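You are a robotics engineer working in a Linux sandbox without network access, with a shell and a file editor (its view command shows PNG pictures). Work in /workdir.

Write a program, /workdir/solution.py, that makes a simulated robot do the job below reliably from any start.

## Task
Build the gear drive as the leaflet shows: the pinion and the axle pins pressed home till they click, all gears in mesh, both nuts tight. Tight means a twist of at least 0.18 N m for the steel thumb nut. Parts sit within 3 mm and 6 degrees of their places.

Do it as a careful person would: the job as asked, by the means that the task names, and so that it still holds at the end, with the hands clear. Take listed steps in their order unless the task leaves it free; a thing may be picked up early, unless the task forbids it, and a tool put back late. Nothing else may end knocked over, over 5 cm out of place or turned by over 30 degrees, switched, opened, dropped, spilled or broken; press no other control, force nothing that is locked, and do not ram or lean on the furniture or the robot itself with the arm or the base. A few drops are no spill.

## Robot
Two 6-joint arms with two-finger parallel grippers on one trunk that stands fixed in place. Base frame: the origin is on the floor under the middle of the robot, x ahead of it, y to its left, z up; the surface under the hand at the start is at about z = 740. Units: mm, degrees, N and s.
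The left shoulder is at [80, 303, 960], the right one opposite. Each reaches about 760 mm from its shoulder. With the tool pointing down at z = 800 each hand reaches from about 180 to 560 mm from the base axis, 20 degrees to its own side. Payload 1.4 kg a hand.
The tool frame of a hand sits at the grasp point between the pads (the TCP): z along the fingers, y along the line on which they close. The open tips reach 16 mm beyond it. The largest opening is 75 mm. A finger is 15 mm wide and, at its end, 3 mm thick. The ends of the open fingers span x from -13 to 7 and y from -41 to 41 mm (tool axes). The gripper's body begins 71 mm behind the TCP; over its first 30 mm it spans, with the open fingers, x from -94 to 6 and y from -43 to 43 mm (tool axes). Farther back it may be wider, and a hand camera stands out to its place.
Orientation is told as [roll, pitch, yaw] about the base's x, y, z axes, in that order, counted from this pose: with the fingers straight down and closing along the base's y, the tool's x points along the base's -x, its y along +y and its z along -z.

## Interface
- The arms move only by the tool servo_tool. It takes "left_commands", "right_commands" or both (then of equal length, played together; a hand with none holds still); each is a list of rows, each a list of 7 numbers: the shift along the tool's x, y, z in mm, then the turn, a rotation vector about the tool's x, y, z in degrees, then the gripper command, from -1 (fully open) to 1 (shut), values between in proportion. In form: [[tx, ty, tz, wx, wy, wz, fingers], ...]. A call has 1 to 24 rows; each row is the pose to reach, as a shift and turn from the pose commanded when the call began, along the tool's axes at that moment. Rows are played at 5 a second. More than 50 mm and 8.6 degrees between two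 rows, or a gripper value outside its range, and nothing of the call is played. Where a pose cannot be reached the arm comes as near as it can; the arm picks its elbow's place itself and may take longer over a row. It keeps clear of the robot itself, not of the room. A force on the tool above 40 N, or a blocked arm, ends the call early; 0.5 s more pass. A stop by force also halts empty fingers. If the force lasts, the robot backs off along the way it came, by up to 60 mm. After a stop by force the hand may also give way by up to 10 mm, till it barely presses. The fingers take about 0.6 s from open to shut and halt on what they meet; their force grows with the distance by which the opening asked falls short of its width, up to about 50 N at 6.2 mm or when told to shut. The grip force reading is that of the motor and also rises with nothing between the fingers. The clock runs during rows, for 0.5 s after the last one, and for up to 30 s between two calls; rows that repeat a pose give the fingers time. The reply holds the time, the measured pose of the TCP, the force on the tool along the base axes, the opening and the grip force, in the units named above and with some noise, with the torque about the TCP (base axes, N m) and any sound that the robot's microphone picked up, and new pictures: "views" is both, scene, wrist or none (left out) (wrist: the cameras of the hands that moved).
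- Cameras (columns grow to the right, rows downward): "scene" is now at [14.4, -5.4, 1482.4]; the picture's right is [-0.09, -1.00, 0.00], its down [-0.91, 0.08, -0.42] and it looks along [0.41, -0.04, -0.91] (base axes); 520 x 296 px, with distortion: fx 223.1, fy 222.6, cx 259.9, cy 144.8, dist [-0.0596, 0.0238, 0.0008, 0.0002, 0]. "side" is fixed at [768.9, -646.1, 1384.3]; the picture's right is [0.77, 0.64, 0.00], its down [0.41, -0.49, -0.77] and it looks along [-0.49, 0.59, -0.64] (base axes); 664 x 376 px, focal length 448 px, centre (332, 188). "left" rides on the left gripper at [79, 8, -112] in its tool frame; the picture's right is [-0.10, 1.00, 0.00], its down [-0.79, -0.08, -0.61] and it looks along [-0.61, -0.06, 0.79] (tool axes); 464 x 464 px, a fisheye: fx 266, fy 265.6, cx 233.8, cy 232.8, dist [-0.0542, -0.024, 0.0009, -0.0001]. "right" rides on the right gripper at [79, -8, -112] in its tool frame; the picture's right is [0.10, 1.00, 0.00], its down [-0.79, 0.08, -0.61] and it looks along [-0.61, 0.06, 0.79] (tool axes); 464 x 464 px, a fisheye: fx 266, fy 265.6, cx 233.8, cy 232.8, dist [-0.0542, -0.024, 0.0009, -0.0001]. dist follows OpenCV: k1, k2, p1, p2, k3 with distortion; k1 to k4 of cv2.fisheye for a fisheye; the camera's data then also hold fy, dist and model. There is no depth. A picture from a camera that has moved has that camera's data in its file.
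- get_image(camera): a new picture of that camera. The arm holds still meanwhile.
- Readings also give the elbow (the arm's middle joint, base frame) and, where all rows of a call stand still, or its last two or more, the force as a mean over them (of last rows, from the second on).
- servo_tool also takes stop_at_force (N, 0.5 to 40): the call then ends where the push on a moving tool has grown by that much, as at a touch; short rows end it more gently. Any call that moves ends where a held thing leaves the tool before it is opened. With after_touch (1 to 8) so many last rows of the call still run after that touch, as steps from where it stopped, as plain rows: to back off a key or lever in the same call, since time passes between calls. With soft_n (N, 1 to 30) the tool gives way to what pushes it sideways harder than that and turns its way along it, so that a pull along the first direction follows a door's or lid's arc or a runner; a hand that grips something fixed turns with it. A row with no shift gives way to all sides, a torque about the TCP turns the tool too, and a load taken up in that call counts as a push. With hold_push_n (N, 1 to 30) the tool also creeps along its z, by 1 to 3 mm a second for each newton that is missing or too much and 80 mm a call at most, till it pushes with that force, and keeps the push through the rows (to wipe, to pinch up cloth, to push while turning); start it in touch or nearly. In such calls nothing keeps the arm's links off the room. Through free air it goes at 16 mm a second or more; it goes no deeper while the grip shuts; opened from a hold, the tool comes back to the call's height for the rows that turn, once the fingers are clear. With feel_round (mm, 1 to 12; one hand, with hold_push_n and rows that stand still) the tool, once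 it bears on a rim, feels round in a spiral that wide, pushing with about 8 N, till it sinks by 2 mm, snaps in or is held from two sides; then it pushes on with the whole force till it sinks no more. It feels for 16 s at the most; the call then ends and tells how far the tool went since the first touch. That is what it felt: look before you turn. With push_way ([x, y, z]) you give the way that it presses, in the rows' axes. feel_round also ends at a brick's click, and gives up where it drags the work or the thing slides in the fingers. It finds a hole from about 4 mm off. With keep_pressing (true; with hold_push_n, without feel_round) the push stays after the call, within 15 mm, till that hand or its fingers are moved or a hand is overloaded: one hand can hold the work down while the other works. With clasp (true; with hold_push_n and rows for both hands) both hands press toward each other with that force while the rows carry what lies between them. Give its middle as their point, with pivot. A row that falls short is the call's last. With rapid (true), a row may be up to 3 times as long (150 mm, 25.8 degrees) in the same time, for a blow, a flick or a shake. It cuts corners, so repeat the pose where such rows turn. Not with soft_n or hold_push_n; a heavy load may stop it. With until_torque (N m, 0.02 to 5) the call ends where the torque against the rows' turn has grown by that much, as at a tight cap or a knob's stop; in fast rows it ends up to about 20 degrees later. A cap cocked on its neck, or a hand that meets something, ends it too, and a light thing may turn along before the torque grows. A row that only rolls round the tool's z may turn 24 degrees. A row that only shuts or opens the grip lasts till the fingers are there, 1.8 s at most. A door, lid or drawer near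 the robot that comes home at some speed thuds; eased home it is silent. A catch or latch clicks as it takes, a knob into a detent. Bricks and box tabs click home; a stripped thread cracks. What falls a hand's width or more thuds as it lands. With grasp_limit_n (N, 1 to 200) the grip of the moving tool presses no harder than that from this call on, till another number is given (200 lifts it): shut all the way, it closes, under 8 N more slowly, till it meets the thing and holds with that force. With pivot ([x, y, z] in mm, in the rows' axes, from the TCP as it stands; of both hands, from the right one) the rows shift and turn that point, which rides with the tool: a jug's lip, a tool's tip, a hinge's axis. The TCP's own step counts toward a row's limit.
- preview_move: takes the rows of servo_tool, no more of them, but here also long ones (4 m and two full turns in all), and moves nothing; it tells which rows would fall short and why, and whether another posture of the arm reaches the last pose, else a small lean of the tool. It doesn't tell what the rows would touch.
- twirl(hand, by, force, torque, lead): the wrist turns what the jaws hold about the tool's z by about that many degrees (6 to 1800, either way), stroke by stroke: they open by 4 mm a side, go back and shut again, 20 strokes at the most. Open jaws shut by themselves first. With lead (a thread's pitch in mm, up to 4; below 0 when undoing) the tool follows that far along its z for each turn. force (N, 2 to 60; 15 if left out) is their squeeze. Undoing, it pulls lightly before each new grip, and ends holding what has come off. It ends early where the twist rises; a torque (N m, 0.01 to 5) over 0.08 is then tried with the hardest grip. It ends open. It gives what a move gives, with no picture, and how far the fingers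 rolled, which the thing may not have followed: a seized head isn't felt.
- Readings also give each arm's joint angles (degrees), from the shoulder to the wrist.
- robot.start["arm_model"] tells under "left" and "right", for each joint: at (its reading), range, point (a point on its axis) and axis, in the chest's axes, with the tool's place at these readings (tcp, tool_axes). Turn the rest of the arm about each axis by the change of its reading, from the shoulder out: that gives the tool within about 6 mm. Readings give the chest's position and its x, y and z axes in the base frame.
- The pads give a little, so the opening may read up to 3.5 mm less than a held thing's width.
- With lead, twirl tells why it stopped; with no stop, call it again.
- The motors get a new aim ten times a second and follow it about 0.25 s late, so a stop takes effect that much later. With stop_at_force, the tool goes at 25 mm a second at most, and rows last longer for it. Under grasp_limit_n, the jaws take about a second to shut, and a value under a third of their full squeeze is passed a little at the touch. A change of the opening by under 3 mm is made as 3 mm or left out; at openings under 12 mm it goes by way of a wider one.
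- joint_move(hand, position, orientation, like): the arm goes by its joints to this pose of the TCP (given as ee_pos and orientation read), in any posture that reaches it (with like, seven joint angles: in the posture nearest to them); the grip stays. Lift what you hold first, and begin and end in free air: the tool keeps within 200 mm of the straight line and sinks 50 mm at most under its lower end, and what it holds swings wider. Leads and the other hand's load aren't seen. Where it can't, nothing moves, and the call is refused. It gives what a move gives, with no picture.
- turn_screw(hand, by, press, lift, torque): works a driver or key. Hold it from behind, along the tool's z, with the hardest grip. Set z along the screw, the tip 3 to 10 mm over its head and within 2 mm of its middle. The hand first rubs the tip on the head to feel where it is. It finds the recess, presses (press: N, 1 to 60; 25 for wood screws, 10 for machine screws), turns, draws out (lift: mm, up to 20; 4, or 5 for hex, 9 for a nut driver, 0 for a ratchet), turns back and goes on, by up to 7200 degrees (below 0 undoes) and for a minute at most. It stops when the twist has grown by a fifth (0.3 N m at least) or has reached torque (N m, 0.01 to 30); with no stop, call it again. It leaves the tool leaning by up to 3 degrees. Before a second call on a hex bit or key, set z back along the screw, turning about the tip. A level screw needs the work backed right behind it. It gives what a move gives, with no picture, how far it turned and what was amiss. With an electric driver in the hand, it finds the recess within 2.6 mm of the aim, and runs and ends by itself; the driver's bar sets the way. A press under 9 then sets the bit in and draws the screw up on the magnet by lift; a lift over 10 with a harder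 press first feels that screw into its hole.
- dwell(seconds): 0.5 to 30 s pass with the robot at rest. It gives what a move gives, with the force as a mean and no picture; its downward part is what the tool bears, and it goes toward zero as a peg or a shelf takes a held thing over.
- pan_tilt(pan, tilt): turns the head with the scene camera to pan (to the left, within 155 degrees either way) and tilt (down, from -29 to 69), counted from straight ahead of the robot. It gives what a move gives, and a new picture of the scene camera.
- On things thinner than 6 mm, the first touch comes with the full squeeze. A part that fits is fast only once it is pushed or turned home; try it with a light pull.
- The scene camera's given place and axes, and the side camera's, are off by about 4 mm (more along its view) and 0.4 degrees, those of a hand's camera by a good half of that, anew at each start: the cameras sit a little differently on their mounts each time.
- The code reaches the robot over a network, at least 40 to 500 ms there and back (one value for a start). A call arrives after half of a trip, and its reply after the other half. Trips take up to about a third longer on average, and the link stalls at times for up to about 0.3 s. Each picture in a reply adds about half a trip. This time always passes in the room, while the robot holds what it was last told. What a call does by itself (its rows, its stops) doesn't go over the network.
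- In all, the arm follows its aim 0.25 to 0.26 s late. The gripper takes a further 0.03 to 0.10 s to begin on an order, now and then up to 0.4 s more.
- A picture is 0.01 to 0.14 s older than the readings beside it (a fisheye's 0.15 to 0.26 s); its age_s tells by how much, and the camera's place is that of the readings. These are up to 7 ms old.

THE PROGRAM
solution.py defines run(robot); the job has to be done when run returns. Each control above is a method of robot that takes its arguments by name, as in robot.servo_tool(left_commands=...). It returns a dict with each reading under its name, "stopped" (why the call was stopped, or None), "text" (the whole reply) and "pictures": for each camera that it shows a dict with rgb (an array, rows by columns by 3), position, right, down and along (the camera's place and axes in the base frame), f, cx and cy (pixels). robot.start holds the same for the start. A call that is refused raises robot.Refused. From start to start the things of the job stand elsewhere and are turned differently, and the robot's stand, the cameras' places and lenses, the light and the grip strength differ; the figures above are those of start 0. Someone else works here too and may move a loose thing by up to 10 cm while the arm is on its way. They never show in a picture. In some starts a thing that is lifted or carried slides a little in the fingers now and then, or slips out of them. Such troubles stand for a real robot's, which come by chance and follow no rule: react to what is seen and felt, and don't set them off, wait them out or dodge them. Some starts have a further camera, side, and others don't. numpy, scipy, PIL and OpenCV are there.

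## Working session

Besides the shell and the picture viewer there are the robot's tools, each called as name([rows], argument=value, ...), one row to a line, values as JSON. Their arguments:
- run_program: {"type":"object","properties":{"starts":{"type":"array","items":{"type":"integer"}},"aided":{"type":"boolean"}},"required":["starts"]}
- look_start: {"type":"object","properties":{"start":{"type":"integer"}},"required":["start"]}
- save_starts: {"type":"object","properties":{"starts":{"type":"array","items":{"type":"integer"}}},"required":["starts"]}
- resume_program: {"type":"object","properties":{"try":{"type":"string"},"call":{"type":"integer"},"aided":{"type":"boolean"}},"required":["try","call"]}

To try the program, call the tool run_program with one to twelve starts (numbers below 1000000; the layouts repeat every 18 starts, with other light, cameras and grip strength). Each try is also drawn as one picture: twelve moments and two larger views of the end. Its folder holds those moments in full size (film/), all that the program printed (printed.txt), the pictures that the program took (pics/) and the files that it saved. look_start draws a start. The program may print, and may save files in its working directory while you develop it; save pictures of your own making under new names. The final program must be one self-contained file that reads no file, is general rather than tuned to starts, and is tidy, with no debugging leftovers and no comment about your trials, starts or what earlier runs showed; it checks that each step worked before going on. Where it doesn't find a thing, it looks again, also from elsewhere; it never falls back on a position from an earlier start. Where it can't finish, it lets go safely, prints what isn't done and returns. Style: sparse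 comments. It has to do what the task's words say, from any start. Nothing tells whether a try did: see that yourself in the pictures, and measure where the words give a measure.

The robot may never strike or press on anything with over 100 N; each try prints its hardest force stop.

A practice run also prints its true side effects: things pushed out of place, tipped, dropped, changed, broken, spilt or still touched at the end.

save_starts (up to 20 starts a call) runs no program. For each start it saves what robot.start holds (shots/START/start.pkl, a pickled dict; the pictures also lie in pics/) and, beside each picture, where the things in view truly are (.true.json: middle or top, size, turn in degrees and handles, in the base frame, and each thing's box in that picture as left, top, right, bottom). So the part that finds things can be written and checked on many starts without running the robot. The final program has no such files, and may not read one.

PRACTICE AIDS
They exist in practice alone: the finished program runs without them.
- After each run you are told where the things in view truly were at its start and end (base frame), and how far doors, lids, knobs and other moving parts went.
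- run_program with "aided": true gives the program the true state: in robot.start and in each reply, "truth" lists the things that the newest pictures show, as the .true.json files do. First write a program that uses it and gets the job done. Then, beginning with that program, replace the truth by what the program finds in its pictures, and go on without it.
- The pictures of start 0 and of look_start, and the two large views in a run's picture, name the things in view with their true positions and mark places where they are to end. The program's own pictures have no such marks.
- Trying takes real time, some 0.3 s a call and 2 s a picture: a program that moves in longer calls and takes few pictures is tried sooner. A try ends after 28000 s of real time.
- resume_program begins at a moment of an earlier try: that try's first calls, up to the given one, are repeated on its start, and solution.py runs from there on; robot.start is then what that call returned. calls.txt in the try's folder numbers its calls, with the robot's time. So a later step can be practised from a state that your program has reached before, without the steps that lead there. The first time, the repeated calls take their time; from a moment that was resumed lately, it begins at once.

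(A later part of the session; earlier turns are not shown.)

```bash
cd /workdir && cat src/j_work*
```

```text
# ---------------------------------------------------------------- handling parts

TILTS = np.array([-35, -25, -16, -8, 0, 8, 16, 25, 33, 40, 47, 54])
SET_TILTS = (-34, 49)
SLIDES = np.outer(np.arange(-10.5, 5, 1.5), UP)
SPOTS = [(90, -110), (300, -100), (300, 110), (90, 130)]


@dataclass
class Seat:
    """Where a part belongs. Its foot meets its mate at the height mouth, and is in once it is depth below it.

    pitch is the turn after which the part fits again, 0 for any turn.
    """
    pose: np.ndarray
    mouth: float
    pitch: float = 0
    depth: float = 4
    clicks: bool = False

    @property
    def lift(self):
        return self.mouth - self.pose[2, 3]


@dataclass
class Grasp:
    cost: float
    arm: Arm = None
    thing: Thing = None
    grip: Grip = None
    yaw: float = 0
    tilt: float = 0

    @property
    def pose(self):
        thing = self.thing
        start = thing.pose if thing.shape.keyed or thing.astray else frame(thing.pose[:3, 3])
        return start @ self.grip.hand(self.yaw, self.tilt)


@dataclass(eq=False)
class Held:
    """A part in the fingers, with its pose in the hand's frame now and as it was taken, or as it was last felt."""
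    shape: Shape
    grip: Grip
    pose: np.ndarray
    taken: np.ndarray
    felt: bool = False


def overlap(hand, shape, pose):
    """How far the fingertips reach below the top of a part."""
    return moved(pose, surface(shape.cylinders))[:, 2].max() - moved(hand, [(-7, 0, 16), (7, 0, 16)])[:, 2].min()


class Worker(Bench):
    """Finds, takes and sets parts."""

    def look(self, arm):
        view = arm.view()
        self.sight_plate(arm, view)
        return view

    def look_at(self, spot, arm=None, height=200, scatter=0, unlike=(), tilt=0):
        """A picture of this spot from above, far from those in unlike; None where the arm cannot take one."""
        arm = arm or self.arms[int(moved(inverse(self.arms[0].chain.stand), (*spot[:2], 0))[1] < 0)]
        for _ in range(3):
            joints, options = self.viewpoints(arm, [spot], (-30, -20, -10, 0, 10, 20, 30, 40), height)
            if not len(joints):
                break
            costs = abs(joints[:, 5]) / 3 + abs(options[:, 2] - tilt) + self.random.uniform(0, scatter, len(joints))
            if unlike:
                eyes = moved(arm.chain.pose(joints), arm.mount[None, :3, 3])
                costs -= norm(eyes - [view.pose[:3, 3] for view in unlike]).min(1)
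            with suppress(Trouble):
                self.use(arm)
                self.travel(arm, joints[costs.argmin()], hold=4, look=True, opening=75)
                return self.look(arm)
        return None

    def survey(self, arm, scatter=0):
        """Pictures of this arm's half of the mat."""
        spots = np.array(SPOTS) * (-1 if arm.side == 'left' else 1, 1) + self.random.uniform(-scatter, scatter, (4, 2))
        return [view for spot in spots if (view := self.look_at(spot, arm, 200 - scatter, scatter))]

    def prepare(self):
        self.find_stand()
        views = []
        for arm in self.arms:
            self.calibrate(arm)
            views += self.survey(arm)
        for arm in self.arms:
            arm.chain.base = twist(sum(other.chain.errors[:6] for other in self.arms) / 3) @ arm.chain.stand
        self.update(views, strict=False)
        for score, pose in candidates(STAND, views):
            if score > 0.4 and self.vacant(pose[:3, 3]):
                self.things.append(Thing(STAND, pose, True))
        self.things += [Thing(RESTS, bar.pose, True) for bar in self.loose(BAR) if bar.shape is BAR]

    def all_found(self, shape):
        return len(self.loose(shape)) >= self.wanted[shape.name]

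    def hunt(self, shape, views):
        """Searches for a part that has fallen over or onto something: by its colour, then by its outline from near."""
        def clues(views):
            known = [(thing.pose, thing.shape.cylinders) for thing in [self.plate] + self.things if not thing.lost]
            return [evidence(view, shape, known + [(np.eye(4), Plate.fittings)]) for view in views]

        far, best = clues(views), (0.33, None)
        guesses = [fit_blob(shape, views, far, place) for place in blobs(views, far)[:6]]
        for score, pose in sorted(guesses, key=lambda pair: -pair[0])[:3]:
            trace('blob', score, pose is not None and pose[:3, 3])
            if score < max(0.15, best[0] - 0.2):
                break
            place, near = moved(pose, surface(shape.cylinders)).mean(0), []
            for _ in range(4):
                if view := self.look_at(place, None, 110 + place[2], 20, near):
                    near.append(view)
                    self.update([view], 260)
                if self.all_found(shape):
                    return
            best = max(best, fit_blob(shape, near, clues(near), place), key=lambda pair: pair[0])
            trace('stray', best[0], best[1] is not None and (best[1][:3, 3], best[1][:3, 2]))
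        if best[1] is not None:
            self.register(Thing(shape, best[1], astray=True))

    def seek(self, shape):
        """The loose things of a kind. Looks for those that are gone, first where they were."""
        views = []
        for thing in self.lost(shape):
            for scatter in (0, 50, 50):
                spot = thing.pose[:2, 3] + self.random.uniform(-scatter, scatter, 2)
                if not self.all_found(shape) and (view := self.look_at(spot, None, 180, scatter)):
                    views.append(view)
                    self.update(views[-3:], 400)
        for scatter in (0, 40, 60):
            for arm in self.arms:
                if not self.all_found(shape) and (seen := self.survey(arm, scatter)):
                    views += seen
                    self.update(seen, strict=not scatter)
            if views and not self.all_found(shape):
                self.hunt(shape, views[-14:])
            if self.loose(shape):
                return self.loose(shape)
        raise Trouble(f'no {shape.name} is to be seen')

    def check_nuts(self, nuts):
        """From straight above a nut looks the same either way up, so each is looked at aslant."""
        for nut in nuts:
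            if not nut.astray and (view := self.look_at(nut.pose[:2, 3], None, 80, tilt=30)):
                self.update([view], 260)
        return not any(nut.lost or nut not in self.things for nut in nuts)

    def sight_held(self, arm, view, start, spread, scan=()):
        """Where the picture shows the part to be in the hand, in whose shade a pale part may look dark."""
        def model(eye, coarse):
            edges = shape.edges(eye, coarse)
            edges[:, 9:] *= coarse or shape.step != LIGHT
            return edges

        shape, hand, view = arm.held.shape, inverse(start), copy(view)
        pivot = frame(moved(hand, PAD)[2] * UP, hand_yaw(hand) * UP)
        view.held, view.opening = [], view.opening + 1.4
        pose, found = measure(view, shape, model, inverse(arm.mount) @ start, spread, pivot, scan=scan)
        return arm.mount @ pose, found

    def holds(self, arm):
        return arm.opening > 0.7 * arm.held.grip.width - 1

    def check_hold(self, arm):
        """Looks at the plate and at the part in the fingers, which may have slid."""
        held = arm.held
        if not self.holds(arm):
            raise Trouble(f'the {held.shape.name} has slipped out of the fingers')
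        view = self.look(arm)
        pose, found = self.sight_held(arm, view, held.taken, (0.5, 0.4, 1.2, 0.3, 0.6, 1.5))
        if found.share > 0.35:
            held.pose = pose
        if not (held.felt or held.shape is PIN):
            slid, other = self.sight_held(arm, view, held.taken, (1.2, 0.5, 5, 0.4, 3, 2), SLIDES)
            far = norm(other.values[:3]) > 2 or abs(other.values[4]) > 2
            if far and other.score > 1.3 * found.score + 2 and other.share > SURE:
                trace('slid', untwist(inverse(held.taken) @ slid), found.score, other.score, other.share)
                held.pose = held.taken = slid

    def effort(self, arm, poses, lift, opening, without=()):
        """How awkward it is to work in each pose and to rise from it; infinite where it cannot be done."""
        joints, good = arm.chain.reach(poses)
        costs = np.full(len(poses), np.inf)
        if good.any():
            poses, joints, points = poses[good], joints[good], hand_points(round(opening))
            higher, solved = arm.chain.solve(raised(poses, lift), joints)
            gaps = self.gap(arm, poses, opening, without)
            wrist = moved(arm.chain.stand, arm.chain.links(joints)[1][:, 3:])[..., 2].min(1)
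            possible = (solved & arm.chain.roomy(higher) & (gaps > 1.8) & (wrist > 85)
                        & (moved(poses, points)[..., 2].min(1) > 2))
            strain = np.maximum(0, 65 - higher[:, 2]) / 2 + np.maximum(0, abs(higher[:, 5]) - 60) / 5
            to_plinth = box_gap(moved(arm.chain.read(joints), points), *PLINTH).min(1)
            sight = moved(inverse(arm.chain.base) @ poses, [PAD, arm.mount[:3, 3]]).swapaxes(0, 1)
            risk = (np.interp(to_plinth, (-20, 0, 7, 16), (400, 150, 30, 0)) + 30 * behind_plinth(*sight)
                    + 25 * arm.misgiving(poses))
            costs[good] = np.where(possible, strain + risk + 60 / np.maximum(gaps, 1), np.inf)
        return costs

    def plan(self, thing, seat=None):
        """The best grasp of a thing with which it also goes to its seat, if one is given."""
        best = Grasp(np.inf)
        for arm in self.arms:
            for grip in thing.shape.grips:
                if grip.cost >= best.cost or grip.ahead and seat is not None:
                    continue
                hands = grip.hand(*grid(grip.yaws, TILTS).T)
                opening = grip.width + grip.spare
                start = thing.pose if thing.shape.keyed else frame(thing.pose[:3, 3])
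                costs = self.effort(arm, start @ hands, max(25, thing.shape.height - grip.floor + 12), opening, [thing])
                costs = costs.reshape(-1, len(TILTS)) + np.maximum(TILTS, -TILTS / 2) + grip.cost
                if seat is not None and costs.min() < np.inf:
                    put = self.effort(arm, seat.pose @ hands, seat.lift + 16, opening, [thing])
                    put = put.reshape(-1, len(TILTS)) + 2 * np.maximum(TILTS - 25, 0)
                    put += 100 * (abs(TILTS) > thing.shape.steepest)
                    costs += put if thing.shape.keyed else put.min(0)
                i, j = np.unravel_index(costs.argmin(), costs.shape)
                if costs[i, j] < best.cost:
                    best = Grasp(costs[i, j], arm, thing, grip, grip.yaws[i], TILTS[j])
        return best

    def plan_rescue(self, thing):
        """The best grasp round the widest part of a thing that is astray or hemmed in, to right it the most."""
        _, y, radius, foot, top = np.transpose(thing.shape.cylinders)
        width, level = 2 * max(abs(y) + radius), np.maximum((foot + top) / 2 + 2, top - 6)[radius.argmax()]
        yaws, tilts = grid(thing.shape.grips[0].yaws, np.arange(-180, 180, 4)).T
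        slants = (thing.pose @ hand_pose((0, 0, 0), yaws, tilts))[:, 2]
        level_jaws = (abs(slants[:, 1]) < 0.4) & (slants[:, 2] < -0.55)
        yaws, tilts, slants = yaws[level_jaws], tilts[level_jaws], slants[level_jaws]
        left = abs(tilts - np.clip(tilts, *SET_TILTS))
        best, low = Grasp(np.inf), max(0, 9.3 - moved(thing.pose, level * UP)[2])
        for beyond, spare in product((0, -5, 5), (16, 6)):
            for arm, lift in product(self.arms, (0, 3, 6)):
                grip = Pinch(width, 0, min(spare, 75 - width), beyond=beyond,
                             middle=level * UP + (low + lift) * thing.pose[2, :3])
                costs = self.effort(arm, thing.pose @ grip.hand(yaws, tilts), 25, width + grip.spare, [thing])
                costs += 4 * left + 3 * lift + 150 * abs(slants[:, 1]) + 30 * abs(slants[:, 0])
                if costs.min(initial=np.inf) < best.cost:
                    best = Grasp(costs.min(), arm, thing, grip, yaws[costs.argmin()], tilts[costs.argmin()])
            if best.arm:
                break
        return best

    def pick(self, grasp):
        """Closes the fingers on a thing, after a look from high above it and one from close by."""
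        def hover():
            return self.above(arm, grasp.pose, over)

        arm, thing, grip = grasp.arm, grasp.thing, grasp.grip
        shape, opening = thing.shape, grip.width + grip.spare
        over = overlap(grasp.pose, shape, thing.pose) + 6
        self.use(arm)
        way_down = self.way_up(arm, arm.chain.reach(hover())[0], 80)[::-1]
        self.travel(arm, way_down[0], hold=5, look=True, opening=opening, grasp_limit_n=200)
        for near in (False, True):
            before = grasp.pose
            if near:
                arm.follow(way_down[1:] or way_down, hold=0)
                arm.settle(hover(), 1.5)
            self.update([self.look(arm)], 200 if near else 280)
            if thing.lost or thing not in self.things or norm(untwist(inverse(before) @ grasp.pose)) > 15:
                raise Trouble(f'the {shape.name} is not where it was')
            if self.gap(arm, grasp.pose, opening, [thing])[0] < 0.5:
                raise Trouble(f'something is in the way of the {shape.name}')
        if norm(arm.miss(hover())[:2]) > 1.5:
            arm.settle(hover(), 1.2)
        sag = 0
        for attempt in range(3):
            arm.glide(raised(grasp.pose, sag), 3)
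            below = arm.miss(grasp.pose)[2]
            if below > 1.5 and grip.floor > 5 and attempt < 2:
                sag += below
                arm.glide(raised(grasp.pose, 8), 3, hold=0)
            elif below > -1.2:
                break
        trace('grip', arm.miss(grasp.pose), arm.force)
        thing.lost = not thing.fixed
        if arm.miss(grasp.pose)[2] < -3:
            raise Trouble(f'the fingers do not get down round the {shape.name}')
        arm.rest(opening=0, hold=3, look=True)
        if not -4.5 - 3 * thing.astray < arm.opening - grip.width < 1.5 + 3 * thing.astray:
            self.let_go(arm, opening, over + 10)
            raise Trouble(f'the fingers did not close on the {shape.name}')
        view = self.look(arm)
        pose = inverse(arm.pose) @ thing.pose
        pose[1, 3] -= moved(pose, moved(inverse(pose), PAD)[2] * UP + (grip.ahead, 0, 0))[1]
        arm.held = Held(shape, grip, pose, pose)
        pose, found = self.sight_held(arm, view, pose, (1.5, 0.5, 0.5, 0.4, 0.3, 3))
        if found.share > 0.35 and not thing.astray:
            arm.held.pose = arm.held.taken = pose
        self.things.remove(thing)
        self.wanted[shape.name] -= not thing.fixed
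        if shape is STOOD_PIN:
            arm.held.shape = PIN
            self.things.append(Thing(HOLDER, thing.pose, True))

    def let_go(self, arm, opening, rise):
        arm.rest(hold=1)
        arm.rest(opening=opening, hold=3)
        arm.held = None
        with suppress(Trouble):
            arm.glide(self.above(arm, arm.pose, rise), 6, look=True)

    def release(self, arm):
        held = arm.held
        self.let_go(arm, held.grip.width + held.grip.spare, overlap(arm.pose, held.shape, self.foot(arm)) + 14)

    def foot(self, arm):
        return arm.pose @ arm.held.pose

    def height(self, arm):
        return moved(self.foot(arm), arm.held.shape.feet)[:, 2].max()

    def hand_at(self, arm, seat, yaw):
        """The hand's pose that has the held part on its seat, looking as near toward yaw as that allows."""
        turn = wrapped(yaw - hand_yaw(seat.pose @ inverse(arm.held.pose)))
        if seat.pitch:
            turn = np.round(turn / seat.pitch) * seat.pitch
        return seat.pose @ spin(turn) @ inverse(arm.held.pose)

    def bring(self, arm, seat):
        """Carries the held part to over its seat; gives the hand's yaw there."""
        grip = arm.held.grip
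        hands = self.hand_at(arm, seat, np.arange(0, 360, 5))
        costs = self.effort(arm, raised(hands, 2.5), seat.lift + 12, grip.width + grip.spare)
        if costs.min() == np.inf:
            raise Trouble(f'the {arm.held.shape.name} cannot be brought to its place as it is held')
        hand = hands[np.argmin(costs + abs(wrapped(hand_yaw(hands) - 90)) / 30)]
        self.travel(arm, arm.chain.reach(raised(hand, seat.lift + 15))[0], settle=True, look=True)
        return hand_yaw(hand)

    def free_poses(self, arm, stance, centre):
        """Poses on the mat near centre in which the held part can be put down, with what each costs."""
        held = arm.held
        radius = max(np.hypot(x, y) + r for x, y, r, _, _ in held.shape.cylinders)
        spots = grid(np.arange(-350, 351, 35), np.arange(-165, 166, 33), [4])
        room = np.minimum.reduce([room_gap(spots + height * UP, arm.chain.base) for height in (0, 45)]
                                 + [thing.gap(spots) for thing in self.things])
        spots = spots[room > min(radius, 45) + 18 + lean(stance) / 6] * (1, 1, 0)
        spots = spots[np.argsort(norm(spots - centre))[:40]]
        poses = frame(spots[:, None], np.outer(np.arange(0, 360, 30), UP)) @ stance
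        hands = poses.reshape(-1, 4, 4) @ inverse(held.pose)
        costs = self.effort(arm, raised(hands, 4), 16, held.grip.width + 16)
        good = costs < np.inf
        costs[good] += np.where(self.gap(arm, hands[good], 0, load=held) > 8, 0, np.inf)
        costs = costs.reshape(poses.shape[:2]) + norm(spots - centre)[:, None] / 12
        if not held.shape.keyed:
            costs[costs > costs.min(1, keepdims=True)] = np.inf
        return sorted(zip(costs[costs < np.inf], poses[costs < np.inf]), key=lambda pair: pair[0])

    def stances(self, arm):
        """Poses of the held part over a spot of the mat: as upright as the hand allows, then less so.

        An upturned part is turned till it will settle on its foot, for which the hand has to stay higher.
        """
        held = arm.held
        tilt = np.degrees(np.arctan2(-held.pose[0, 2], -held.pose[2, 2]))
        tips = [tilt - np.clip(tilt, *np.multiply(SET_TILTS, share)) for share in (1, 0.8, 0.5)]
        tips = [np.clip(tips[0], -most, most) for most in (62, 68)] + tips
        for tip in dict.fromkeys(tips if isinstance(held.grip, Pinch) else [0] + tips):
            stance = frame(turn=tip * held.pose[1, :3])
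            hand = moved(stance @ inverse(held.pose), hand_points(round(held.grip.width + 16)))
            yield raised(stance, -min(moved(stance, surface(held.shape.cylinders))[:, 2].min(), hand[:, 2].min() - 1))

    def set_down(self, arm, seat=None):
        """Stands the held part on a free spot of the mat, if possible one from which it gets to its seat."""
        held, pinched = arm.held, isinstance(arm.held.grip, Pinch)
        shape = LYING_BAR if held.shape is BAR else held.shape
        centre = np.r_[(self.foot(arm) if seat is None else seat.pose)[0, 3], -60, 0]
        choices = next(filter(None, (self.free_poses(arm, stance, centre) for stance in self.stances(arm))), None)
        if not choices:
            raise Trouble(f'there is no room to put the {shape.name} down')
        pose, tip = choices[0][1], lean(choices[0][1])
        if seat is not None and not pinched:
            pose = min(choices[:14], key=lambda pair: pair[0] + min(self.plan(Thing(shape, pair[1]), seat).cost, 500))[1]
        self.travel(arm, arm.chain.reach(raised(pose @ inverse(held.pose), 16))[0], settle=True, look=True)
        goal = pose @ inverse(held.pose)
        if not pinched:
            self.check_hold(arm)
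            goal = self.hand_at(arm, Seat(pose, 0), hand_yaw(goal))
        trace('set down', tip, pose[:3, 3], lean(goal @ FINGERS_DOWN))
        arm.settle(raised(goal, 6), 2)
        arm.glide(raised(goal, -3), 1.5)
        thing = Thing(shape, frame((*self.foot(arm)[:2, 3], 0), heading(self.foot(arm)) * UP), lost=pinched or tip > 5)
        held.grip = replace(held.grip, spare=16)
        self.release(arm)
        self.things.append(thing)
        self.wanted[shape.name] += 1
        self.update([self.look(arm)], 200)

    def fetch(self, shape, seat):
        """Takes a part so that it can go to its seat, by way of another spot if need be; gives the arm."""
        dearest = np.inf if shape is PIN else 110
        for _ in range(6):
            things = self.seek(shape)
            if shape is NUT and not self.check_nuts(things):
                continue
            if strays := [thing for thing in things if thing.astray]:
                things, grasp, direct = strays, self.plan_rescue(strays[0]), False
            else:
                grasp = min((self.plan(thing, seat) for thing in things), key=lambda grasp: grasp.cost)
                direct, dearest = grasp.cost < dearest, np.inf
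                if not direct:
                    grasp = min((self.plan(thing) for thing in things), key=lambda grasp: grasp.cost)
                if grasp.arm is None and shape is not PIN:
                    things[0].astray = True
                    grasp = self.plan_rescue(things[0])
            trace('plan', direct, grasp.cost, grasp.arm and grasp.arm.side, grasp.yaw, grasp.tilt)
            if grasp.cost == np.inf:
                for thing in things:
                    thing.lost = True
                break
            self.pick(grasp)
            grasp.arm.glide(self.above(grasp.arm, grasp.arm.pose, 22), 4)
            if direct:
                return grasp.arm
            self.set_down(grasp.arm, seat)
        raise Trouble(f'there is no way to take the {shape.name} to its place')

    def recover(self):
        """Gets the hands empty and clear. A part that has slipped out is to be looked for again."""
        for arm in self.arms:
            for _ in range(4):
                with suppress(Trouble):
                    if arm.held and self.holds(arm):
                        self.set_down(arm)
                    elif arm.held:
                        self.things.append(Thing(arm.held.shape, frame((*self.foot(arm)[:2, 3], 0)), lost=True))
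                        self.wanted[arm.held.shape.name] += 1
                        arm.held = None
                    if arm.grip == 1:
                        arm.rest(opening=arm.opening + 10, hold=3)
                    self.park(arm)
                    break
            if arm.held:
                raise Trouble(f'the {arm.held.shape.name} cannot be put down')
```

```bash
cd /workdir && cat src/k_job* src/l_run* dev/wrap.py dev/x6.py dev/lib.py dev/t35.py dev/t36.py
```

```text
# ---------------------------------------------------------------- the job

BAR_TOP = DECK + SLEEVE.height + BAR.height
PRESSES = (10, 15, 20, 25, 30)
SEARCH = [(0, 0), (0, 0), (1.2, 0), (-1.2, 0), (0, 0), (2.4, 0), (-2.4, 0), (0, 1), (0, -1), (3.6, 0), (-3.6, 0),
          (1.4, 1), (-1.4, -1), (1.4, -1), (-1.4, 1), (4.8, 0), (-4.8, 0)]
SNUG, TIGHT = 0.1, 0.31
STRIDE = 360 / 52
MOTOR_SEAT = Seat(frame((RING, 0, DECK)), RING_TOP, 360)


def askew(thing):
    return thing.shape.keyed and abs(heading(thing.pose)) > 2.5


class Builder(Worker):
    """The steps of the leaflet."""

    def push_home(self, arm, seat):
        """Lowers the held part and presses it till it clicks or is down; tells whether it is safe to let go."""
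        def over():
            trace('home', self.foot(arm)[:3, 3] - seat.pose[:3, 3], lean(self.foot(arm)), arm.force, arm.heard)
            return self.height(arm) - seat.pose[2, 3]

        shape, goal = arm.held.shape, self.hand_at(arm, seat, hand_yaw(arm.pose))
        with suppress(Trouble):
            arm.glide(goal, 4)
            if seat.clicks:
                for force in PRESSES:
                    if 'snap' not in arm.heard:
                        arm.press(goal, force)
            elif over() > 1.2:
                for turn in (0, 4, -4, 8, -8, 0) if shape.teeth else (0, 1.5, -1.5, 0):
                    arm.press(seat.pose @ spin(turn / len(shape.feet)) @ inverse(seat.pose) @ goal, 4)
                    if over() < 3:
                        break
        return over() < max(2.5, seat.lift - 11) or 'snap' in arm.heard

    def feel_height(self, arm, seat):
        """Corrects the part's pose in the hand while it stands on the mouth.

        The more aslant it is seen, the more a wrong height has also put it off sideways.
        """
        held, above = arm.held, self.height(arm) - seat.mouth
        if abs(above) > 1.8 and len(held.shape.feet) == 1:
            reach = 1 + lean(FINGERS_DOWN @ held.pose) / 5
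            scan = np.outer(np.linspace(-reach, reach, 2 * int(reach) + 1), (1, 0, 0))
            lower = held.pose @ frame(-above * UP)
            held.pose = held.taken = self.sight_held(arm, arm.view(), lower, (reach, 0.4, 0.4, 0.3, 0.6, 1.5), scan)[0]
            held.felt = True
            trace('felt', above, untwist(inverse(lower) @ held.pose))

    def insert(self, arm, seat):
        """Brings the held part past the mouth, trying spots round the likeliest one, and pushes it down."""
        yaw = self.bring(arm, seat)
        self.check_hold(arm)
        arm.settle(raised(self.hand_at(arm, seat, yaw), seat.lift + 6), 1.2)
        self.check_hold(arm)
        for attempt, aside in enumerate(SEARCH):
            goal = frame(moved(spin(yaw), (*aside, 0))) @ self.hand_at(arm, seat, yaw)
            if attempt or norm(arm.miss(goal)[:2]) > 0.6:
                arm.settle(raised(goal, seat.lift + 6), 0.65)
            for depth in (10, 14):
                arm.glide(raised(goal, seat.lift - depth), 1.4, look=True)
                if not 1 < seat.mouth - self.height(arm) < seat.depth:
                    break
            self.check_hold(arm)
            trace('insert', attempt, self.foot(arm)[:2, 3] - seat.pose[:2, 3], self.height(arm) - seat.mouth, lean(self.foot(arm)), arm.force)
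            if self.height(arm) < seat.mouth - seat.depth:
                if self.push_home(arm, seat):
                    return
                arm.rest(look=True)
            self.feel_height(arm, seat)
            arm.glide(raised(arm.pose, max(9, seat.mouth + 7 - self.height(arm))), 3, hold=0)
        raise Trouble(f'the {arm.held.shape.name} does not go in')

    def inspect(self, shape, seat, view=None, heights=(0,)):
        """The part as pictures show it on its mate, or None. The first picture is searched at these heights."""
        for scatter in (None, 0, 60):
            if scatter is not None:
                view, heights = self.look_at(seat.pose[:2, 3], None, 150, scatter), np.arange(0, seat.lift + 1, 5)
            if view:
                guesses = [Thing(shape, raised(seat.pose, height), True) for height in heights]
                pose, found = max((self.sight(view, guess, (0.8, 0.8, 2.5, 0.3, 0.3, 3)) for guess in guesses),
                                  key=lambda pair: pair[1].share)
                trace('inspect', pose[:3, 3] - seat.pose[:3, 3], heading(pose), found.share)
                if found.share > SURE:
                    return Thing(shape, frame(pose[:3, 3], heading(pose) * UP), True)
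        return None

    def thread(self, shape, seat, thing):
        """Gets the part down on its mate, taking hold of it again if it is there as thing; gives the arm."""
        if thing is None:
            arm = self.fetch(shape, seat)
            arm.heard = ''
            self.insert(arm, seat)
            return arm
        grasp = self.plan(thing, seat)
        if grasp.arm is None:
            raise Trouble(f'the {shape.name} cannot be gripped where it is')
        self.pick(grasp)
        grasp.arm.heard = ''
        self.push_home(grasp.arm, seat)
        return grasp.arm

    def fallen_on(self, shape, seat):
        """The part, if it has slipped out of the fingers onto its mate."""
        for lost in self.things:
            if lost.lost and norm(lost.pose[:2, 3] - seat.pose[:2, 3]) < 12 and (thing := self.inspect(shape, seat)):
                self.things[self.things.index(lost)] = thing
                self.wanted[shape.name] -= 1
                return thing
        return None

    def leave(self, arm, seat):
        """Lets go of the part on its mate; gives it as a thing, as it is seen or else as it was felt."""
        shape, height = arm.held.shape, max(0, self.height(arm) - seat.pose[2, 3])
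        felt = Thing(shape, frame(seat.pose[:3, 3] + height * UP, heading(self.foot(arm)) * UP), True)
        self.release(arm)
        thing = self.inspect(shape, seat, self.look(arm), {0, height} if height > 3 else (0,)) or felt
        if height < 1.5 and thing.pose[2, 3] < seat.pose[2, 3] + 4:
            thing.pose[2, 3] = seat.pose[2, 3]
        self.things.append(thing)
        return thing

    def place(self, shape, seat, thing=None):
        """Puts a part on its seat and makes sure that it is home; gives it as a thing."""
        clicked, presses = not seat.clicks, 0
        for _ in range(14):
            try:
                arm = self.thread(shape, seat, thing)
            except Trouble as trouble:
                trace('TROUBLE', trouble)
                why = trouble
                for arm in self.arms:
                    arm.mishaps.append(arm.pose)
                self.recover()
                thing = thing or self.fallen_on(shape, seat)
            else:
                clicked, presses = clicked or 'snap' in arm.heard, presses + 1
                thing, why = self.leave(arm, seat), Trouble(f'the {shape.name} does not go home')
            down = thing and thing.pose[2, 3] < seat.pose[2, 3] + 2.2
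            if down and (clicked and not askew(thing) or presses > 2):
                thing.pose[2, 3] = seat.pose[2, 3]
                return thing
        raise why

    def sweep(self, nut):
        """The arm, tilt and yaws of the widest easy stroke round a nut."""
        grip, yaws = NUT.grips[0], np.arange(0, 360, STRIDE)
        best = (-np.inf, None, 0, None)
        for arm in self.arms:
            for tilt in TILTS[1:9]:
                hands = frame(nut.pose[:3, 3]) @ grip.hand(yaws, np.full(len(yaws), tilt))
                costs = self.effort(arm, hands, 16, grip.width + 12, [nut])
                for count in range(5, 24, 3):
                    means = np.mean([np.roll(costs, k) for k in range(count)], 0)
                    score = 30 * np.log(count) - means.min() - abs(tilt)
                    if score > best[0]:
                        best = (score, arm, tilt, yaws[means.argmin()] - STRIDE * np.arange(count))
        if best[1] is None:
            raise Trouble('no hand can turn the nut')
        return best[1:]

    def straddle(self, arm, pose):
        """Gets the open fingers evenly round a nut, with their tips clear of the bar."""
        sag = 0
        for attempt in range(7):
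            miss = arm.miss(pose)
            if norm(miss[:2]) < 2.5 and -3 < miss[2] < 2:
                return
            if attempt:
                sag = np.clip(sag + miss[2], 0, 4)
                arm.glide(raised(pose, 14), 4, hold=0)
                arm.settle(raised(pose, 14), 1.5)
            arm.glide(raised(pose, sag), 2)
            trace('straddle', attempt, miss, arm.miss(pose))
        raise Trouble('the fingers do not get round the nut')

    def wind(self, arm, nut, idle):
        """Turns the gripped nut on by small steps while it resists; gives the most twist that the arm felt."""
        centre, start, most = frame(nut.pose[:3, 3]), arm.pose, -np.inf
        for step in range(1, 13):
            arm.follow([arm.joints_for(centre @ spin(-3.5 * step) @ inverse(centre) @ start)], hold=3)
            torque = arm.torque[2] + np.cross(arm.pose[:3, 3] - nut.pose[:3, 3], arm.force)[2] / 1000
            trace('wind', step, torque, idle, (arm.aim - arm.motors)[5], arm.force, arm.opening)
            most = max(most, torque)
            if not SNUG < most - idle < TIGHT:
                break
        return most

    def run_down(self, nut):
        """Turns a nut stroke by stroke with a light grip till it resists, then tightens it with the full grip."""
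        def check_grip():
            if abs(arm.opening - grip.width + 1) > 3:
                raise Trouble('the fingers are not round the nut')

        arm, tilt, yaws = self.sweep(nut)
        grip, idle, resisted = NUT.grips[0], [0.05], False
        trace('sweep', arm.side, tilt, yaws[0], yaws[-1])
        hands, opening = grip.hand(yaws, np.full(len(yaws), tilt)), grip.width + 12
        drops = (yaws[0] - yaws) / 360 * THREAD_PITCH
        self.use(arm)
        start = frame(nut.pose[:3, 3]) @ hands[0]
        self.travel(arm, arm.chain.reach(raised(start, 16))[0], settle=True, look=True, opening=opening)
        for stroke in range(int(11 * THREAD_PITCH / drops[-1])):
            seen, found = self.sight(self.look(arm), nut, (0.5, 0.5, 2, 0.2, 0.2, 1))
            if found.share > SURE:
                nut.pose[2, 3] = np.clip(0.6 * nut.pose[2, 3] + 0.4 * (seen[2, 3] - 0.8), BAR_TOP, THREAD_TOP)
            poses = frame(nut.pose[:3, 3]) @ hands
            self.straddle(arm, poses[0])
            trace('stroke', stroke, nut.pose[2, 3], seen[2, 3], found.share, arm.miss(poses[0]))
            testing = stroke < 3 or resisted or nut.pose[2, 3] < BAR_TOP + 1.5
            arm.rest(opening=0, hold=3, grasp_limit_n=200 if testing else 20)
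            check_grip()
            load = self.wind(arm, nut, np.median(idle)) - np.median(idle) if testing else 0
            if load >= TIGHT:
                self.let_go(arm, opening, 25)
                return
            resisted = True
            if load <= SNUG:
                idle += [np.median(idle) + load] if testing else []
                ahead = wrapped(yaws - hand_yaw(arm.pose)) < -2
                with suppress(Trouble):
                    arm.follow(arm.chain.reach(raised(poses, -1.5 - drops))[0][ahead], hold=1,
                               grasp_limit_n=20, until_torque=0.15)
                    resisted = False
                check_grip()
            done = np.argmin(abs(wrapped(yaws - hand_yaw(arm.pose))))
            trace('turned', yaws[0] - yaws[done], resisted, arm.torque[2], arm.reply['stopped'])
            nut.pose[2, 3] = max(BAR_TOP, nut.pose[2, 3] - drops[done])
            arm.rest(opening=opening, hold=3)
            arm.follow(arm.chain.reach(frame(nut.pose[:3, 3]) @ hands)[0][max(done - 1, 0)::-1], look=True)
        raise Trouble('the nut does not get tight')

    def true_motor(self):
        """Turns the motor back if it has been dragged round in its ring; gives that motion."""
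        motor = next(thing for thing in self.things if thing.shape is MOTOR and thing.fixed)
        self.things.remove(motor)
        motor = self.inspect(MOTOR, MOTOR_SEAT) or motor
        motor.pose[2, 3] = DECK
        self.things.append(motor)
        turned = self.place(MOTOR, MOTOR_SEAT, motor) if askew(motor) else motor
        return turned.pose @ inverse(motor.pose)

    def fit_motor(self):
        self.driver = self.place(MOTOR, MOTOR_SEAT)

    def fit_pinion(self):
        shaft = moved(self.driver.pose, (SHAFT, 0, 0))[:2]
        self.driver = self.place(PINION, Seat(frame((*shaft, DECK + 26)), DECK + 35.5, depth=3.5, clicks=True))
        self.driver.pose = self.true_motor() @ self.driver.pose

    def fit_pin(self, k):
        self.place(PIN, Seat(frame((SOCKETS[k], 0, DECK)), SOCKET_TOP, depth=1.8, clicks=True))

    def fit_spacer(self, k):
        self.place(SPACERS[k], Seat(frame((SOCKETS[k], 0, SOCKET_TOP)), DECK + PIN.height))

    def fit_gear(self, k):
        turn = -wrapped(heading(self.driver.pose) - 180, 36) * 10 / 26
        pose = frame((SOCKETS[k], 0, SOCKET_TOP + SPACERS[k].height), turn * UP)
        self.driver = self.place(GEARS[k], Seat(pose, DECK + PIN.height, 360 / 26))
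        if GEARS[k] is GEARS[-1]:
            self.true_motor()

    def fit_sleeve(self, k):
        self.place(SLEEVE, Seat(frame((STUDS[k], 0, DECK)), STUD_TOP))

    def fit_bar(self):
        self.place(BAR, Seat(frame((0, 0, BAR_TOP - BAR.height)), STUD_TOP, 360))

    def fit_nut(self, k):
        nut = self.place(NUT, Seat(frame((STUDS[k], 0, THREAD_TOP)), STUD_TOP))
        nut.pose[:2, 3] = STUDS[k], 0
        for attempt in range(5):
            try:
                self.run_down(nut)
                break
            except Trouble as trouble:
                trace('TROUBLE', trouble)
                if attempt == 4:
                    raise
                self.recover()
        if nut.pose[2, 3] > BAR_TOP + 3:
            raise Trouble('the nut has jammed above the bar')

    def steps(self):
        return ([('the motor', self.fit_motor), ('the pinion', self.fit_pinion)]
                + [(f'axle pin {k + 1}', partial(self.fit_pin, k)) for k in range(3)]
                + [(f'the {SPACERS[k].name}', partial(self.fit_spacer, k)) for k in range(3)]
                + [(f'the {GEARS[k].name}', partial(self.fit_gear, k)) for k in range(3)]
                + [(f'sleeve {k + 1}', partial(self.fit_sleeve, k)) for k in range(2)]
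                + [('the bridge bar', self.fit_bar)]
                + [(f'thumb nut {k + 1}', partial(self.fit_nut, k)) for k in range(2)])


def run(robot):
    builder = Builder(robot)
    steps = builder.steps()
    try:
        builder.prepare()
        while steps:
            _, step = steps[0]
            step()
            del steps[0]
    except Trouble as trouble:
        print(f'Stopped: {trouble}. Not fitted:', ', '.join(name for name, _ in steps))
    try:
        builder.recover()
    except Trouble as trouble:
        print(f'The hands are not empty: {trouble}.')


# ---- dev wrapper
import pickle, time, traceback
np.set_printoptions(suppress=True, precision=2, linewidth=190)
CALLS, VIEWS, FITS, DROP, DROP_W = [], [], [], [], [0]
import builtins
_log = open('log.txt', 'w')
def note(*a): builtins.print(*a, file=_log, flush=True)
def print(*a): note(*a); builtins.print(*a)
class Spy:
    def __init__(s, robot): s.robot = robot; s.start = robot.start; s.Refused = robot.Refused; s.n = 0; s.t = 0
    def __getattr__(s, name):
        if name.startswith('__') or name == 'robot': raise AttributeError(name)
        def f(**kw):
            key = [k for k in kw if k.endswith('_commands')]
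            if DROP and name == 'servo_tool' and len(kw[key[0]]) > 8 and kw[key[0]][0][6] == 1:
                rows = np.array(kw[key[0]]); k = int(DROP.pop() * len(rows)); rows = rows[:k + 2]; rows[k:, 6] = 0 if DROP_W[0] < 30 else -1
                s.robot.servo_tool(**{key[0]: rows.tolist()}); s.n += 1; CALLS.append(CALLS[-1])
                r = dict(s.robot.servo_tool(**{key[0]: [[0] * 6 + [1]] * 4}), stopped='practice drop')
            else: r = getattr(s.robot, name)(**kw)
            s.n += 1; s.t = r.get('time_s', s.t)
            CALLS.append((s.n, name, kw, {k: v for k, v in r.items() if k not in ('pictures', 'text')}))
            for k, v in r.items():
                if k not in s.start and 'mean force' not in k and 'joints allow' not in k and k != 'truth' and 'stops so far' not in k: note(f'   [{s.n}] {k}: {v}')
            return r
        return f
    def __getstate__(s): return {'n': s.n, 't': s.t}
    def __setstate__(s, d): s.__dict__.update(d)
_view = Arm.view
def view_(arm):
    v = _view(arm); v.n = len(VIEWS)
    VIEWS.append(dict(side=arm.side, joints=arm.joints.copy(), aim=arm.aim.copy(), opening=arm.opening, pic=arm.reply['pictures'][arm.side], prior=v.pose.copy(), view=v, call=arm.robot.n, cov=arm.chain.doubt(arm.joints, arm.mount)[1], truth=arm.reply.get('truth')))
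    if len(VIEWS) > 3: shrink(VIEWS[-4])
    return v
def shrink(d):
    v = d.pop('view', None)
    if v is not None: d.update(pose=v.pose, mount=v.mount, held=v.held, gain=v.rgb.mean((0, 1)) / d['pic']['rgb'].mean((0, 1)))
Arm.view = view_
_fit = fit
def fit(view, model, place, cov, *a, **kw):
    import sys
    f = _fit(view, model, place, cov, *a, **kw); M = place(f.values); who = sys._getframe(1)
    name = getattr(getattr(who.f_locals.get('thing'), 'shape', None), 'name', '')
    FITS.append(dict(n=getattr(view, 'n', -1), who=who.f_code.co_name, name=name, px=view.pixels(moved(M, f.edges[:, :3])), hits=f.hits, M=M, values=f.values, cov=f.cov, prior=cov))
    note(f'     fit v{FITS[-1]["n"]} {who.f_code.co_name} {name} {f.hits.sum()}/{len(f.hits)} {f.values} sd {np.sqrt(np.diag(f.cov))}')
    return f
def dump(bench=None):
    for d in VIEWS: shrink(d)
    arms = {a.side: dict(a.chain.__dict__, mount=a.mount, lags=a.lags) for a in bench.arms} if bench else None
    pickle.dump(dict(calls=CALLS, views=VIEWS, fits=FITS, arms=arms), open('log.pkl', 'wb'))
def trace(*a): note('  ', f"[{len(CALLS)}]", *[np.round(x, 2) if isinstance(x, (float, np.floating)) else x for x in a])
def save(b, name='state'):
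    pickle.dump(dict(n=b.robot.n, things=[((PARTS + [HOLDER, STAND, RESTS]).index(t.shape), t.pose, t.fixed, t.lost, t.astray) for t in b.things], wanted=b.wanted, driver=getattr(b, 'driver', b.plate).pose,
        arms=[dict(chain=a.chain.__dict__, **{k: getattr(a, k) for k in ('mount', 'mount_cov', 'lags', 'aim', 'grip')}) for a in b.arms]), open(name + '.pkl', 'wb'))
def restore(robot, D):
    S = PARTS + [HOLDER, STAND, RESTS]
    robot.start = dict(robot.start, pictures={s: dict(rgb=np.zeros((4, 4, 3)), f=1, cx=0, cy=0, right=(1, 0, 0), down=(0, 1, 0), along=(0, 0, 1), position=(0, 0, 0)) for s in ('left', 'right')})
    b = Builder(robot)
    b.things = [Thing(S[n], *r) for n, *r in D['things']]; b.wanted = D['wanted']; b.driver = Thing(None, D['driver'])
    for a, d in zip(b.arms, D['arms']):
        a.chain.__dict__.update(d.pop('chain')); a.__dict__.update(d); a.take(robot.start, a.aim)
    return b
def run(robot):
    robot = Spy(robot); b = Builder(robot); name = 'prepare'
    try:
        b.prepare(); note([(t.shape.name, t.pose[:2, 3].round().tolist()) for t in b.things])
        for k, (name, step) in enumerate(b.steps()):
            note('STEP', name, robot.t, robot.n); save(b, f'state{k}'); step()
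        b.recover()
    except Trouble as e: print(name, e); note(traceback.format_exc())
    finally:
        import resource; note('rss', resource.getrusage(resource.RUSAGE_SELF).ru_maxrss // 1024); dump(b)
import glob,pickle,time,json,sys
for f in sorted(glob.glob('/workdir/src/[a-z]_*.py')): exec(compile(open(f).read(),f,'exec'))
np.set_printoptions(suppress=True,precision=2,linewidth=170)
def tile(ims,cols,out='/workdir/v/a.png'):
    h=max(i.shape[0] for i in ims); w=max(i.shape[1] for i in ims)
    ims=[np.pad(i,((0,h-i.shape[0]),(0,w-i.shape[1]),(0,0))) for i in ims]
    while len(ims)%cols: ims.append(np.zeros_like(ims[0]))
    cv2.imwrite(out,np.vstack([np.hstack(ims[i:i+cols]) for i in range(0,len(ims),cols)]))
def overlay(rgb,sets,size=310,text='',box=None,flip=True,gamma=.8):
    """sets: list of (pixels, bgr)"""
    if box is None:
        P=np.vstack([p for p,c in sets]); lo,hi=P.min(0),P.max(0); c=(lo+hi)/2; h=max((hi-lo).max()/2+10,22)
    else: c,h=np.array(box[:2],float),box[2]
    k=size/(2*h)*(-1 if flip else 1); A=np.array([[k,0,size/2-k*c[0]],[0,k,size/2-k*c[1]]])
    im=cv2.warpAffine((255*(np.clip(rgb,0,255)/255.)**gamma).astype(np.uint8)[:,:,::-1].copy(),A,(size,size),flags=cv2.INTER_CUBIC)
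    for p,col in sets:
        for u,v in p*k+A[:,2]:
            if abs(u)<3000 and abs(v)<3000: cv2.circle(im,(int(round(u*8)),int(round(v*8))),6,col,-1,cv2.LINE_AA,3)
    cv2.putText(im,text,(3,14),0,.45,(255,255,0),1,cv2.LINE_AA); return im
def truth(s):
    T={}
    for f in glob.glob(f'/workdir/shots/{s%18}/pics/*.true.json'):
        for t in json.load(open(f))['things']: T[(t['name'],tuple(t['centre']))]=t
    return list(T.values())
def plate_of(s):
    b=[t for t in truth(s) if 'bar' in t['name']][0]['centre']; return frame((b[0]+120,b[1],749),(0,0,-90))
def load(run):
    L=pickle.load(open(glob.glob(f"/workdir/runs/{run.rstrip(chr(47))}{(chr(42),str())[run[-1]==chr(47)]}/log.pkl")[0],'rb')); return L
def mkview(d):
    v=View(d['pic']); v.rgb=v.rgb*d['gain'].astype(np.float32); v.pose=d['pose']; v.mount=d['mount']; v.opening=d['opening']; v.held=d['held']; return v
def chain_of(L,side):
    c=Chain.__new__(Chain); c.__dict__.update(L['arms'][side]); return c
RUNS=[('011',15),('009_start1',1),('010_start0',0),('010_start8',8),('010_start13',13),('010_start16',16)]
def plot(sets,title='',size=(260,260),line=False):
    """sets: (x,y,bgr)"""
    im=np.full((size[1],size[0],3),255,np.uint8); X=np.concatenate([s[0] for s in sets]); Y=np.concatenate([s[1] for s in sets]); lo=np.array([X.min(),Y.min()]); hi=np.array([X.max(),Y.max()])+1e-6
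    for x,y,c in sets:
        P=((np.c_[x,y]-lo)/(hi-lo)*(size[0]-50,40-size[1])+(42,size[1]-20)).astype(np.int32)
        for p in P: cv2.circle(im,tuple(p.tolist()),2,c,-1,cv2.LINE_AA)
        if line: cv2.polylines(im,[P],False,c,1,cv2.LINE_AA)
    for t,p in((title,(60,12)),(f'{hi[1]:.2f}',(0,22)),(f'{(hi[1]+lo[1])/2:.2f}',(0,size[1]//2)),(f'{lo[1]:.2f}',(0,size[1]-20)),(f'{lo[0]:.2f}',(35,size[1]-4)),(f'{hi[0]:.2f}',(size[0]-42,size[1]-4))): cv2.putText(im,t,p,0,.4,(0,0,0),1,cv2.LINE_AA)
    return cv2.rectangle(im,(0,0),(size[0]-1,size[1]-1),(150,150,150))
COL=[(0,0,220),(0,150,0),(220,0,0),(0,160,220),(160,0,160),(160,160,0),(0,0,0),(120,120,120)]
NAMES={'motor':'red gear motor','pinion':'white pinion','sleeve':'black sleeve','thumb nut':'steel thumb nut'}
def true_poses(s,shape):
    P=inverse(plate_of(s)); out=[]
    for t in truth(s):
        if t['name']==NAMES.get(shape.name,shape.name):
            c=moved(P,t['centre']); p=frame((c[0],c[1],BAR.rest*(shape is BAR)),(0,0,t['yaw']+90)); out.append(p@frame((-11.5,0,0)) if shape is MOTOR else p)
    return out
def old(d): v=mkview(d); v.pose=frame((0,0,1.6))@v.pose; return v
def bench():
    b=Bench.__new__(Bench); b.plate=Thing(Plate(),np.eye(4),True); b.things=[]; b.wanted=dict(KIT); b.random=np.random.default_rng(0); return b
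def replay(run,k):
    """a Builder with the state before step k, and a function that sets its arms to a call"""
    D=pickle.load(open(f'/workdir/runs/{run}state{k}.pkl','rb')); L=load(run); s=int(run.split('start')[1][:-1])
    st=pickle.load(open(f'/workdir/shots/{s%18}/start.pkl','rb')); b=Builder(type('R',(),dict(start=st))); S=PARTS+[HOLDER,STAND,RESTS]
    b.things=[Thing(S[n],*r) for n,*r in D['things']]; b.wanted=D['wanted']; b.driver=Thing(None,D['driver'])
    for a,d in zip(b.arms,D['arms']): a.chain.__dict__.update(d.pop('chain')); a.__dict__.update(d)
    def at(c):
        n,name,kw,r=L['calls'][c-1]; a=b.arms[0 if 'left_commands' in kw or kw.get('hand')=='left' else 1]; a.take(r); return a
    return b,at,L
exec(open('/workdir/dev/lib.py').read())
ims=[];S=[]
for f in sorted(glob.glob('/workdir/runs/03[57]_*/log.pkl')):
    L=pickle.load(open(f,'rb')); name=f.split('/')[-2]
    V=[(n,d) for n,d in enumerate(L['views']) if d['held'] and d['held'][0][1]==PIN.cylinders]
    S+=[(name,n,d) for n,d in V]
    for n,d in [V[k] for k in (0,-1) if V]:
        v=mkview(d); p=inverse(v.mount)@d['held'][0][0]
        px=v.pixels(moved(p,np.array([(0,0,0),(0,0,5),(0,0,10),(0,0,15.)])))
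        tip=(v.pose@p)[:3,3]
        ims.append(overlay(v.rgb,[(px,(0,255,0))],size=208,box=(*px[1],32),flip=False,text=f"{name[-2:]} v{n} t{lean(FINGERS_DOWN@d['held'][0][0]):.0f} z{tip[2]:.0f}"))
pickle.dump(S,open('/tmp/pins.pkl','wb')); tile(ims[:30],6)
exec(open('/workdir/dev/lib.py').read())
S=pickle.load(open('/tmp/pins.pkl','rb')); out=[]
for name,n,d in S:
    v=mkview(d); p=inverse(v.mount)@d['held'][0][0]; v.held=[]
    def model(eye,coarse):
        a=arc((0,0,14),4,LIGHT,gap=.5); a=a[(unit(a[:,:2])@unit(eye[:2]))>.45]; return a
    f=fit(v,model,lambda x:p@frame((0,0,x[0])),np.diag([3.**2]),reach=4)
    out.append((round(float(np.degrees(np.arctan2(-d['held'][0][0][0,2],-d['held'][0][0][2,2])))/8)*8,f.values[0],f.share,(v.pose@p)[2,3]))
out=np.array(out)
for t in np.unique(out[:,0]):
    o=out[out[:,0]==t]; g=o[o[:,2]>.6]; print(t,len(o),len(g),np.percentile(g[:,1],[10,50,90]) if len(g) else '')
```

```bash
cd /workdir && ls /tmp/pins.pkl && sed -i 's/lambda x:p@frame((0,0,x\[0\]))/lambda x:p@frame(x[...,:1]*UP)/' dev/t36.py && python3 dev/t36.py; python3 dev/t35.py; ls runs | tail -20; cat dev/sub.py dev/lg.sh dev/cl.py dev/vw.py dev/vo.py dev/res.sh dev/ins.py
```

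```text
/tmp/pins.pkl
-16.0 7 6 [-0.63  0.03  1.15]
-8.0 15 15 [0.17 0.67 1.48]
0.0 75 72 [-0.86 -0.15  0.43]
24.0 27 27 [-0.45 -0.16  0.18]
32.0 3 3 [-0.5  -0.25 -0.21]
40.0 8 8 [-1.12 -0.06  2.96]
034_start2
034_start4
034_start7
034_start9
035_start19
035_start20
035_start21
035_start22
035_start24
035_start25
035_start33
036_start25
037_start26
037_start27
037_start30
037_start34
037_start35
037_start39
037_start46
037_start51
def sub(f,a,b,n=1):
    import glob
    f=glob.glob(f'/workdir/src/{f}_*.py')[0] if len(f)==1 else f
    s=open(f).read(); assert a in s,(f,a); assert n==0 or s.count(a)==n,(s.count(a),a); open(f,'w').write(s.replace(a,b))
#!/bin/bash
# log without the fit lines: lg.sh 032_start4 [width]
f=/workdir/runs/$1/log.txt; [ -f $f ] || f=$(ls /workdir/runs/$1*/log.txt | head -1)
grep -v '^     fit' $f | grep -v '^\[(' | grep -v 'stops so far' | sed 's/array//g; s/  */ /g' | cut -c1-${2:-150}
exec(open('/workdir/dev/lib.py').read())
L=load(sys.argv[1]); a,b=map(int,sys.argv[2:4])
for n,name,kw,r in L['calls'][a-1:b]:
    side='left' if 'left_commands' in kw or kw.get('hand')=='left' else 'right'; rows=kw.get(side+'_commands',[[0]*7])
    print(n,name[:5],side[0],len(rows),f"t{r['time_s']:.1f}",np.array(r[side+'_ee_pos']),np.array(r[side+'_orientation']),'op',r[side+'_opening'],r[side+'_grasp_force'],np.array(r.get(side+'_mean force',r[side+'_ft_force'])),r[side+'_torque'][2],kw.get('grasp_limit_n',''),(r['stopped'] or '')[:30])
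exec(open('/workdir/dev/lib.py').read())
# vw.py run call0 call1 [zoom]: the views between two calls, with the last refine fit
L=load(sys.argv[1]); a,b=map(int,sys.argv[2:4]); z=float(sys.argv[4]) if len(sys.argv)>4 else 150; ims=[]
for n,d in enumerate(L['views']):
    if a<=d['call']<=b:
        F=[f for f in L['fits'] if f['n']==n and f['who']=='refine' and len(f['px'])] if len(sys.argv)>5 else []
        sets=[s for f in F[-1:] for s in ((f['px'][f['hits']],(0,255,0)),(f['px'][~f['hits']],(0,0,255)))]
        ims.append(overlay(d['pic']['rgb']*d['gain'],sets,box=(232,232 if z>200 else 225,z),text=f"v{n} c{d['call']} {d['side'][0]} {d['opening']:.1f}",flip=False))
tile(ims[:12],4)
exec(open('/workdir/dev/lib.py').read())
# vo.py run state view... : known things drawn on views
b,at,L=replay(sys.argv[1],int(sys.argv[2])); ims=[]
for n in map(int,sys.argv[3:]):
    d=L['views'][n]; v=mkview(d); P=[]
    for t in [b.plate]+b.things:
        if hasattr(t.shape,'edges'):
            p=inverse(v.pose)@t.pose; e=t.shape.edges(inverse(p)[:3,3],True); q=moved(p,e[:,:3]); P.append(v.pixels(q[q[:,2]>20]))
    ims.append(overlay(v.rgb,[(np.vstack(P)[::2],(0,255,0))],size=620,box=(232,200,200),flip=False,text=f"v{n} c{d['call']} {d['joints'].round(0)}"))
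tile(ims,2)
#!/bin/bash
# res.sh statefile experiment : builds a solution that starts from a saved state
cd /workdir; dev/build.sh wrap; python3 -c "
import base64,zlib;print('import base64,zlib\nSTATE=pickle.loads(zlib.decompress(base64.b64decode(%r)))'%base64.b64encode(zlib.compress(open('$1','rb').read())))" >> solution.py; cat dev/$2.py >> solution.py
import glob,re,sys
least=int(sys.argv[1])
for f in sorted(sum((glob.glob(f'/workdir/runs/{r}*/log.txt') for r in sys.argv[2:]),[])):
    steps=[]
    for l in open(f):
        if l.startswith('STEP'): steps.append([' '.join(l.split()[1:-2]),[],0])
        elif not steps: continue
        elif m:=re.search(r'\] plan (\w)\w+ (\S+) (\w)\w+ (\S+) (\S+)',l): steps[-1][1].append(f'<{m[1]} {float(m[2]):.0f} {m[3]} {m[4]} {m[5]}>')
        elif m:=re.search(r'\[(\d+)\] insert (\d+) \[\s*(\S+)\s+([-\d.]+)\s*\] (\S+)',l): steps[-1][1].append((f'c{m[1]}:' if m[2]=='0' else '')+f'({float(m[3]):.1f},{float(m[4]):.1f}|{float(m[5]):.1f})'); steps[-1][2]+=1
        elif m:=re.search(r'\] (felt|slid|TROUBLE)',l): steps[-1][1].append(m[1])
    for s,a,n in steps:
        if n>=least: print(f.split('/')[-2],s,' '.join(a)[:420])
```

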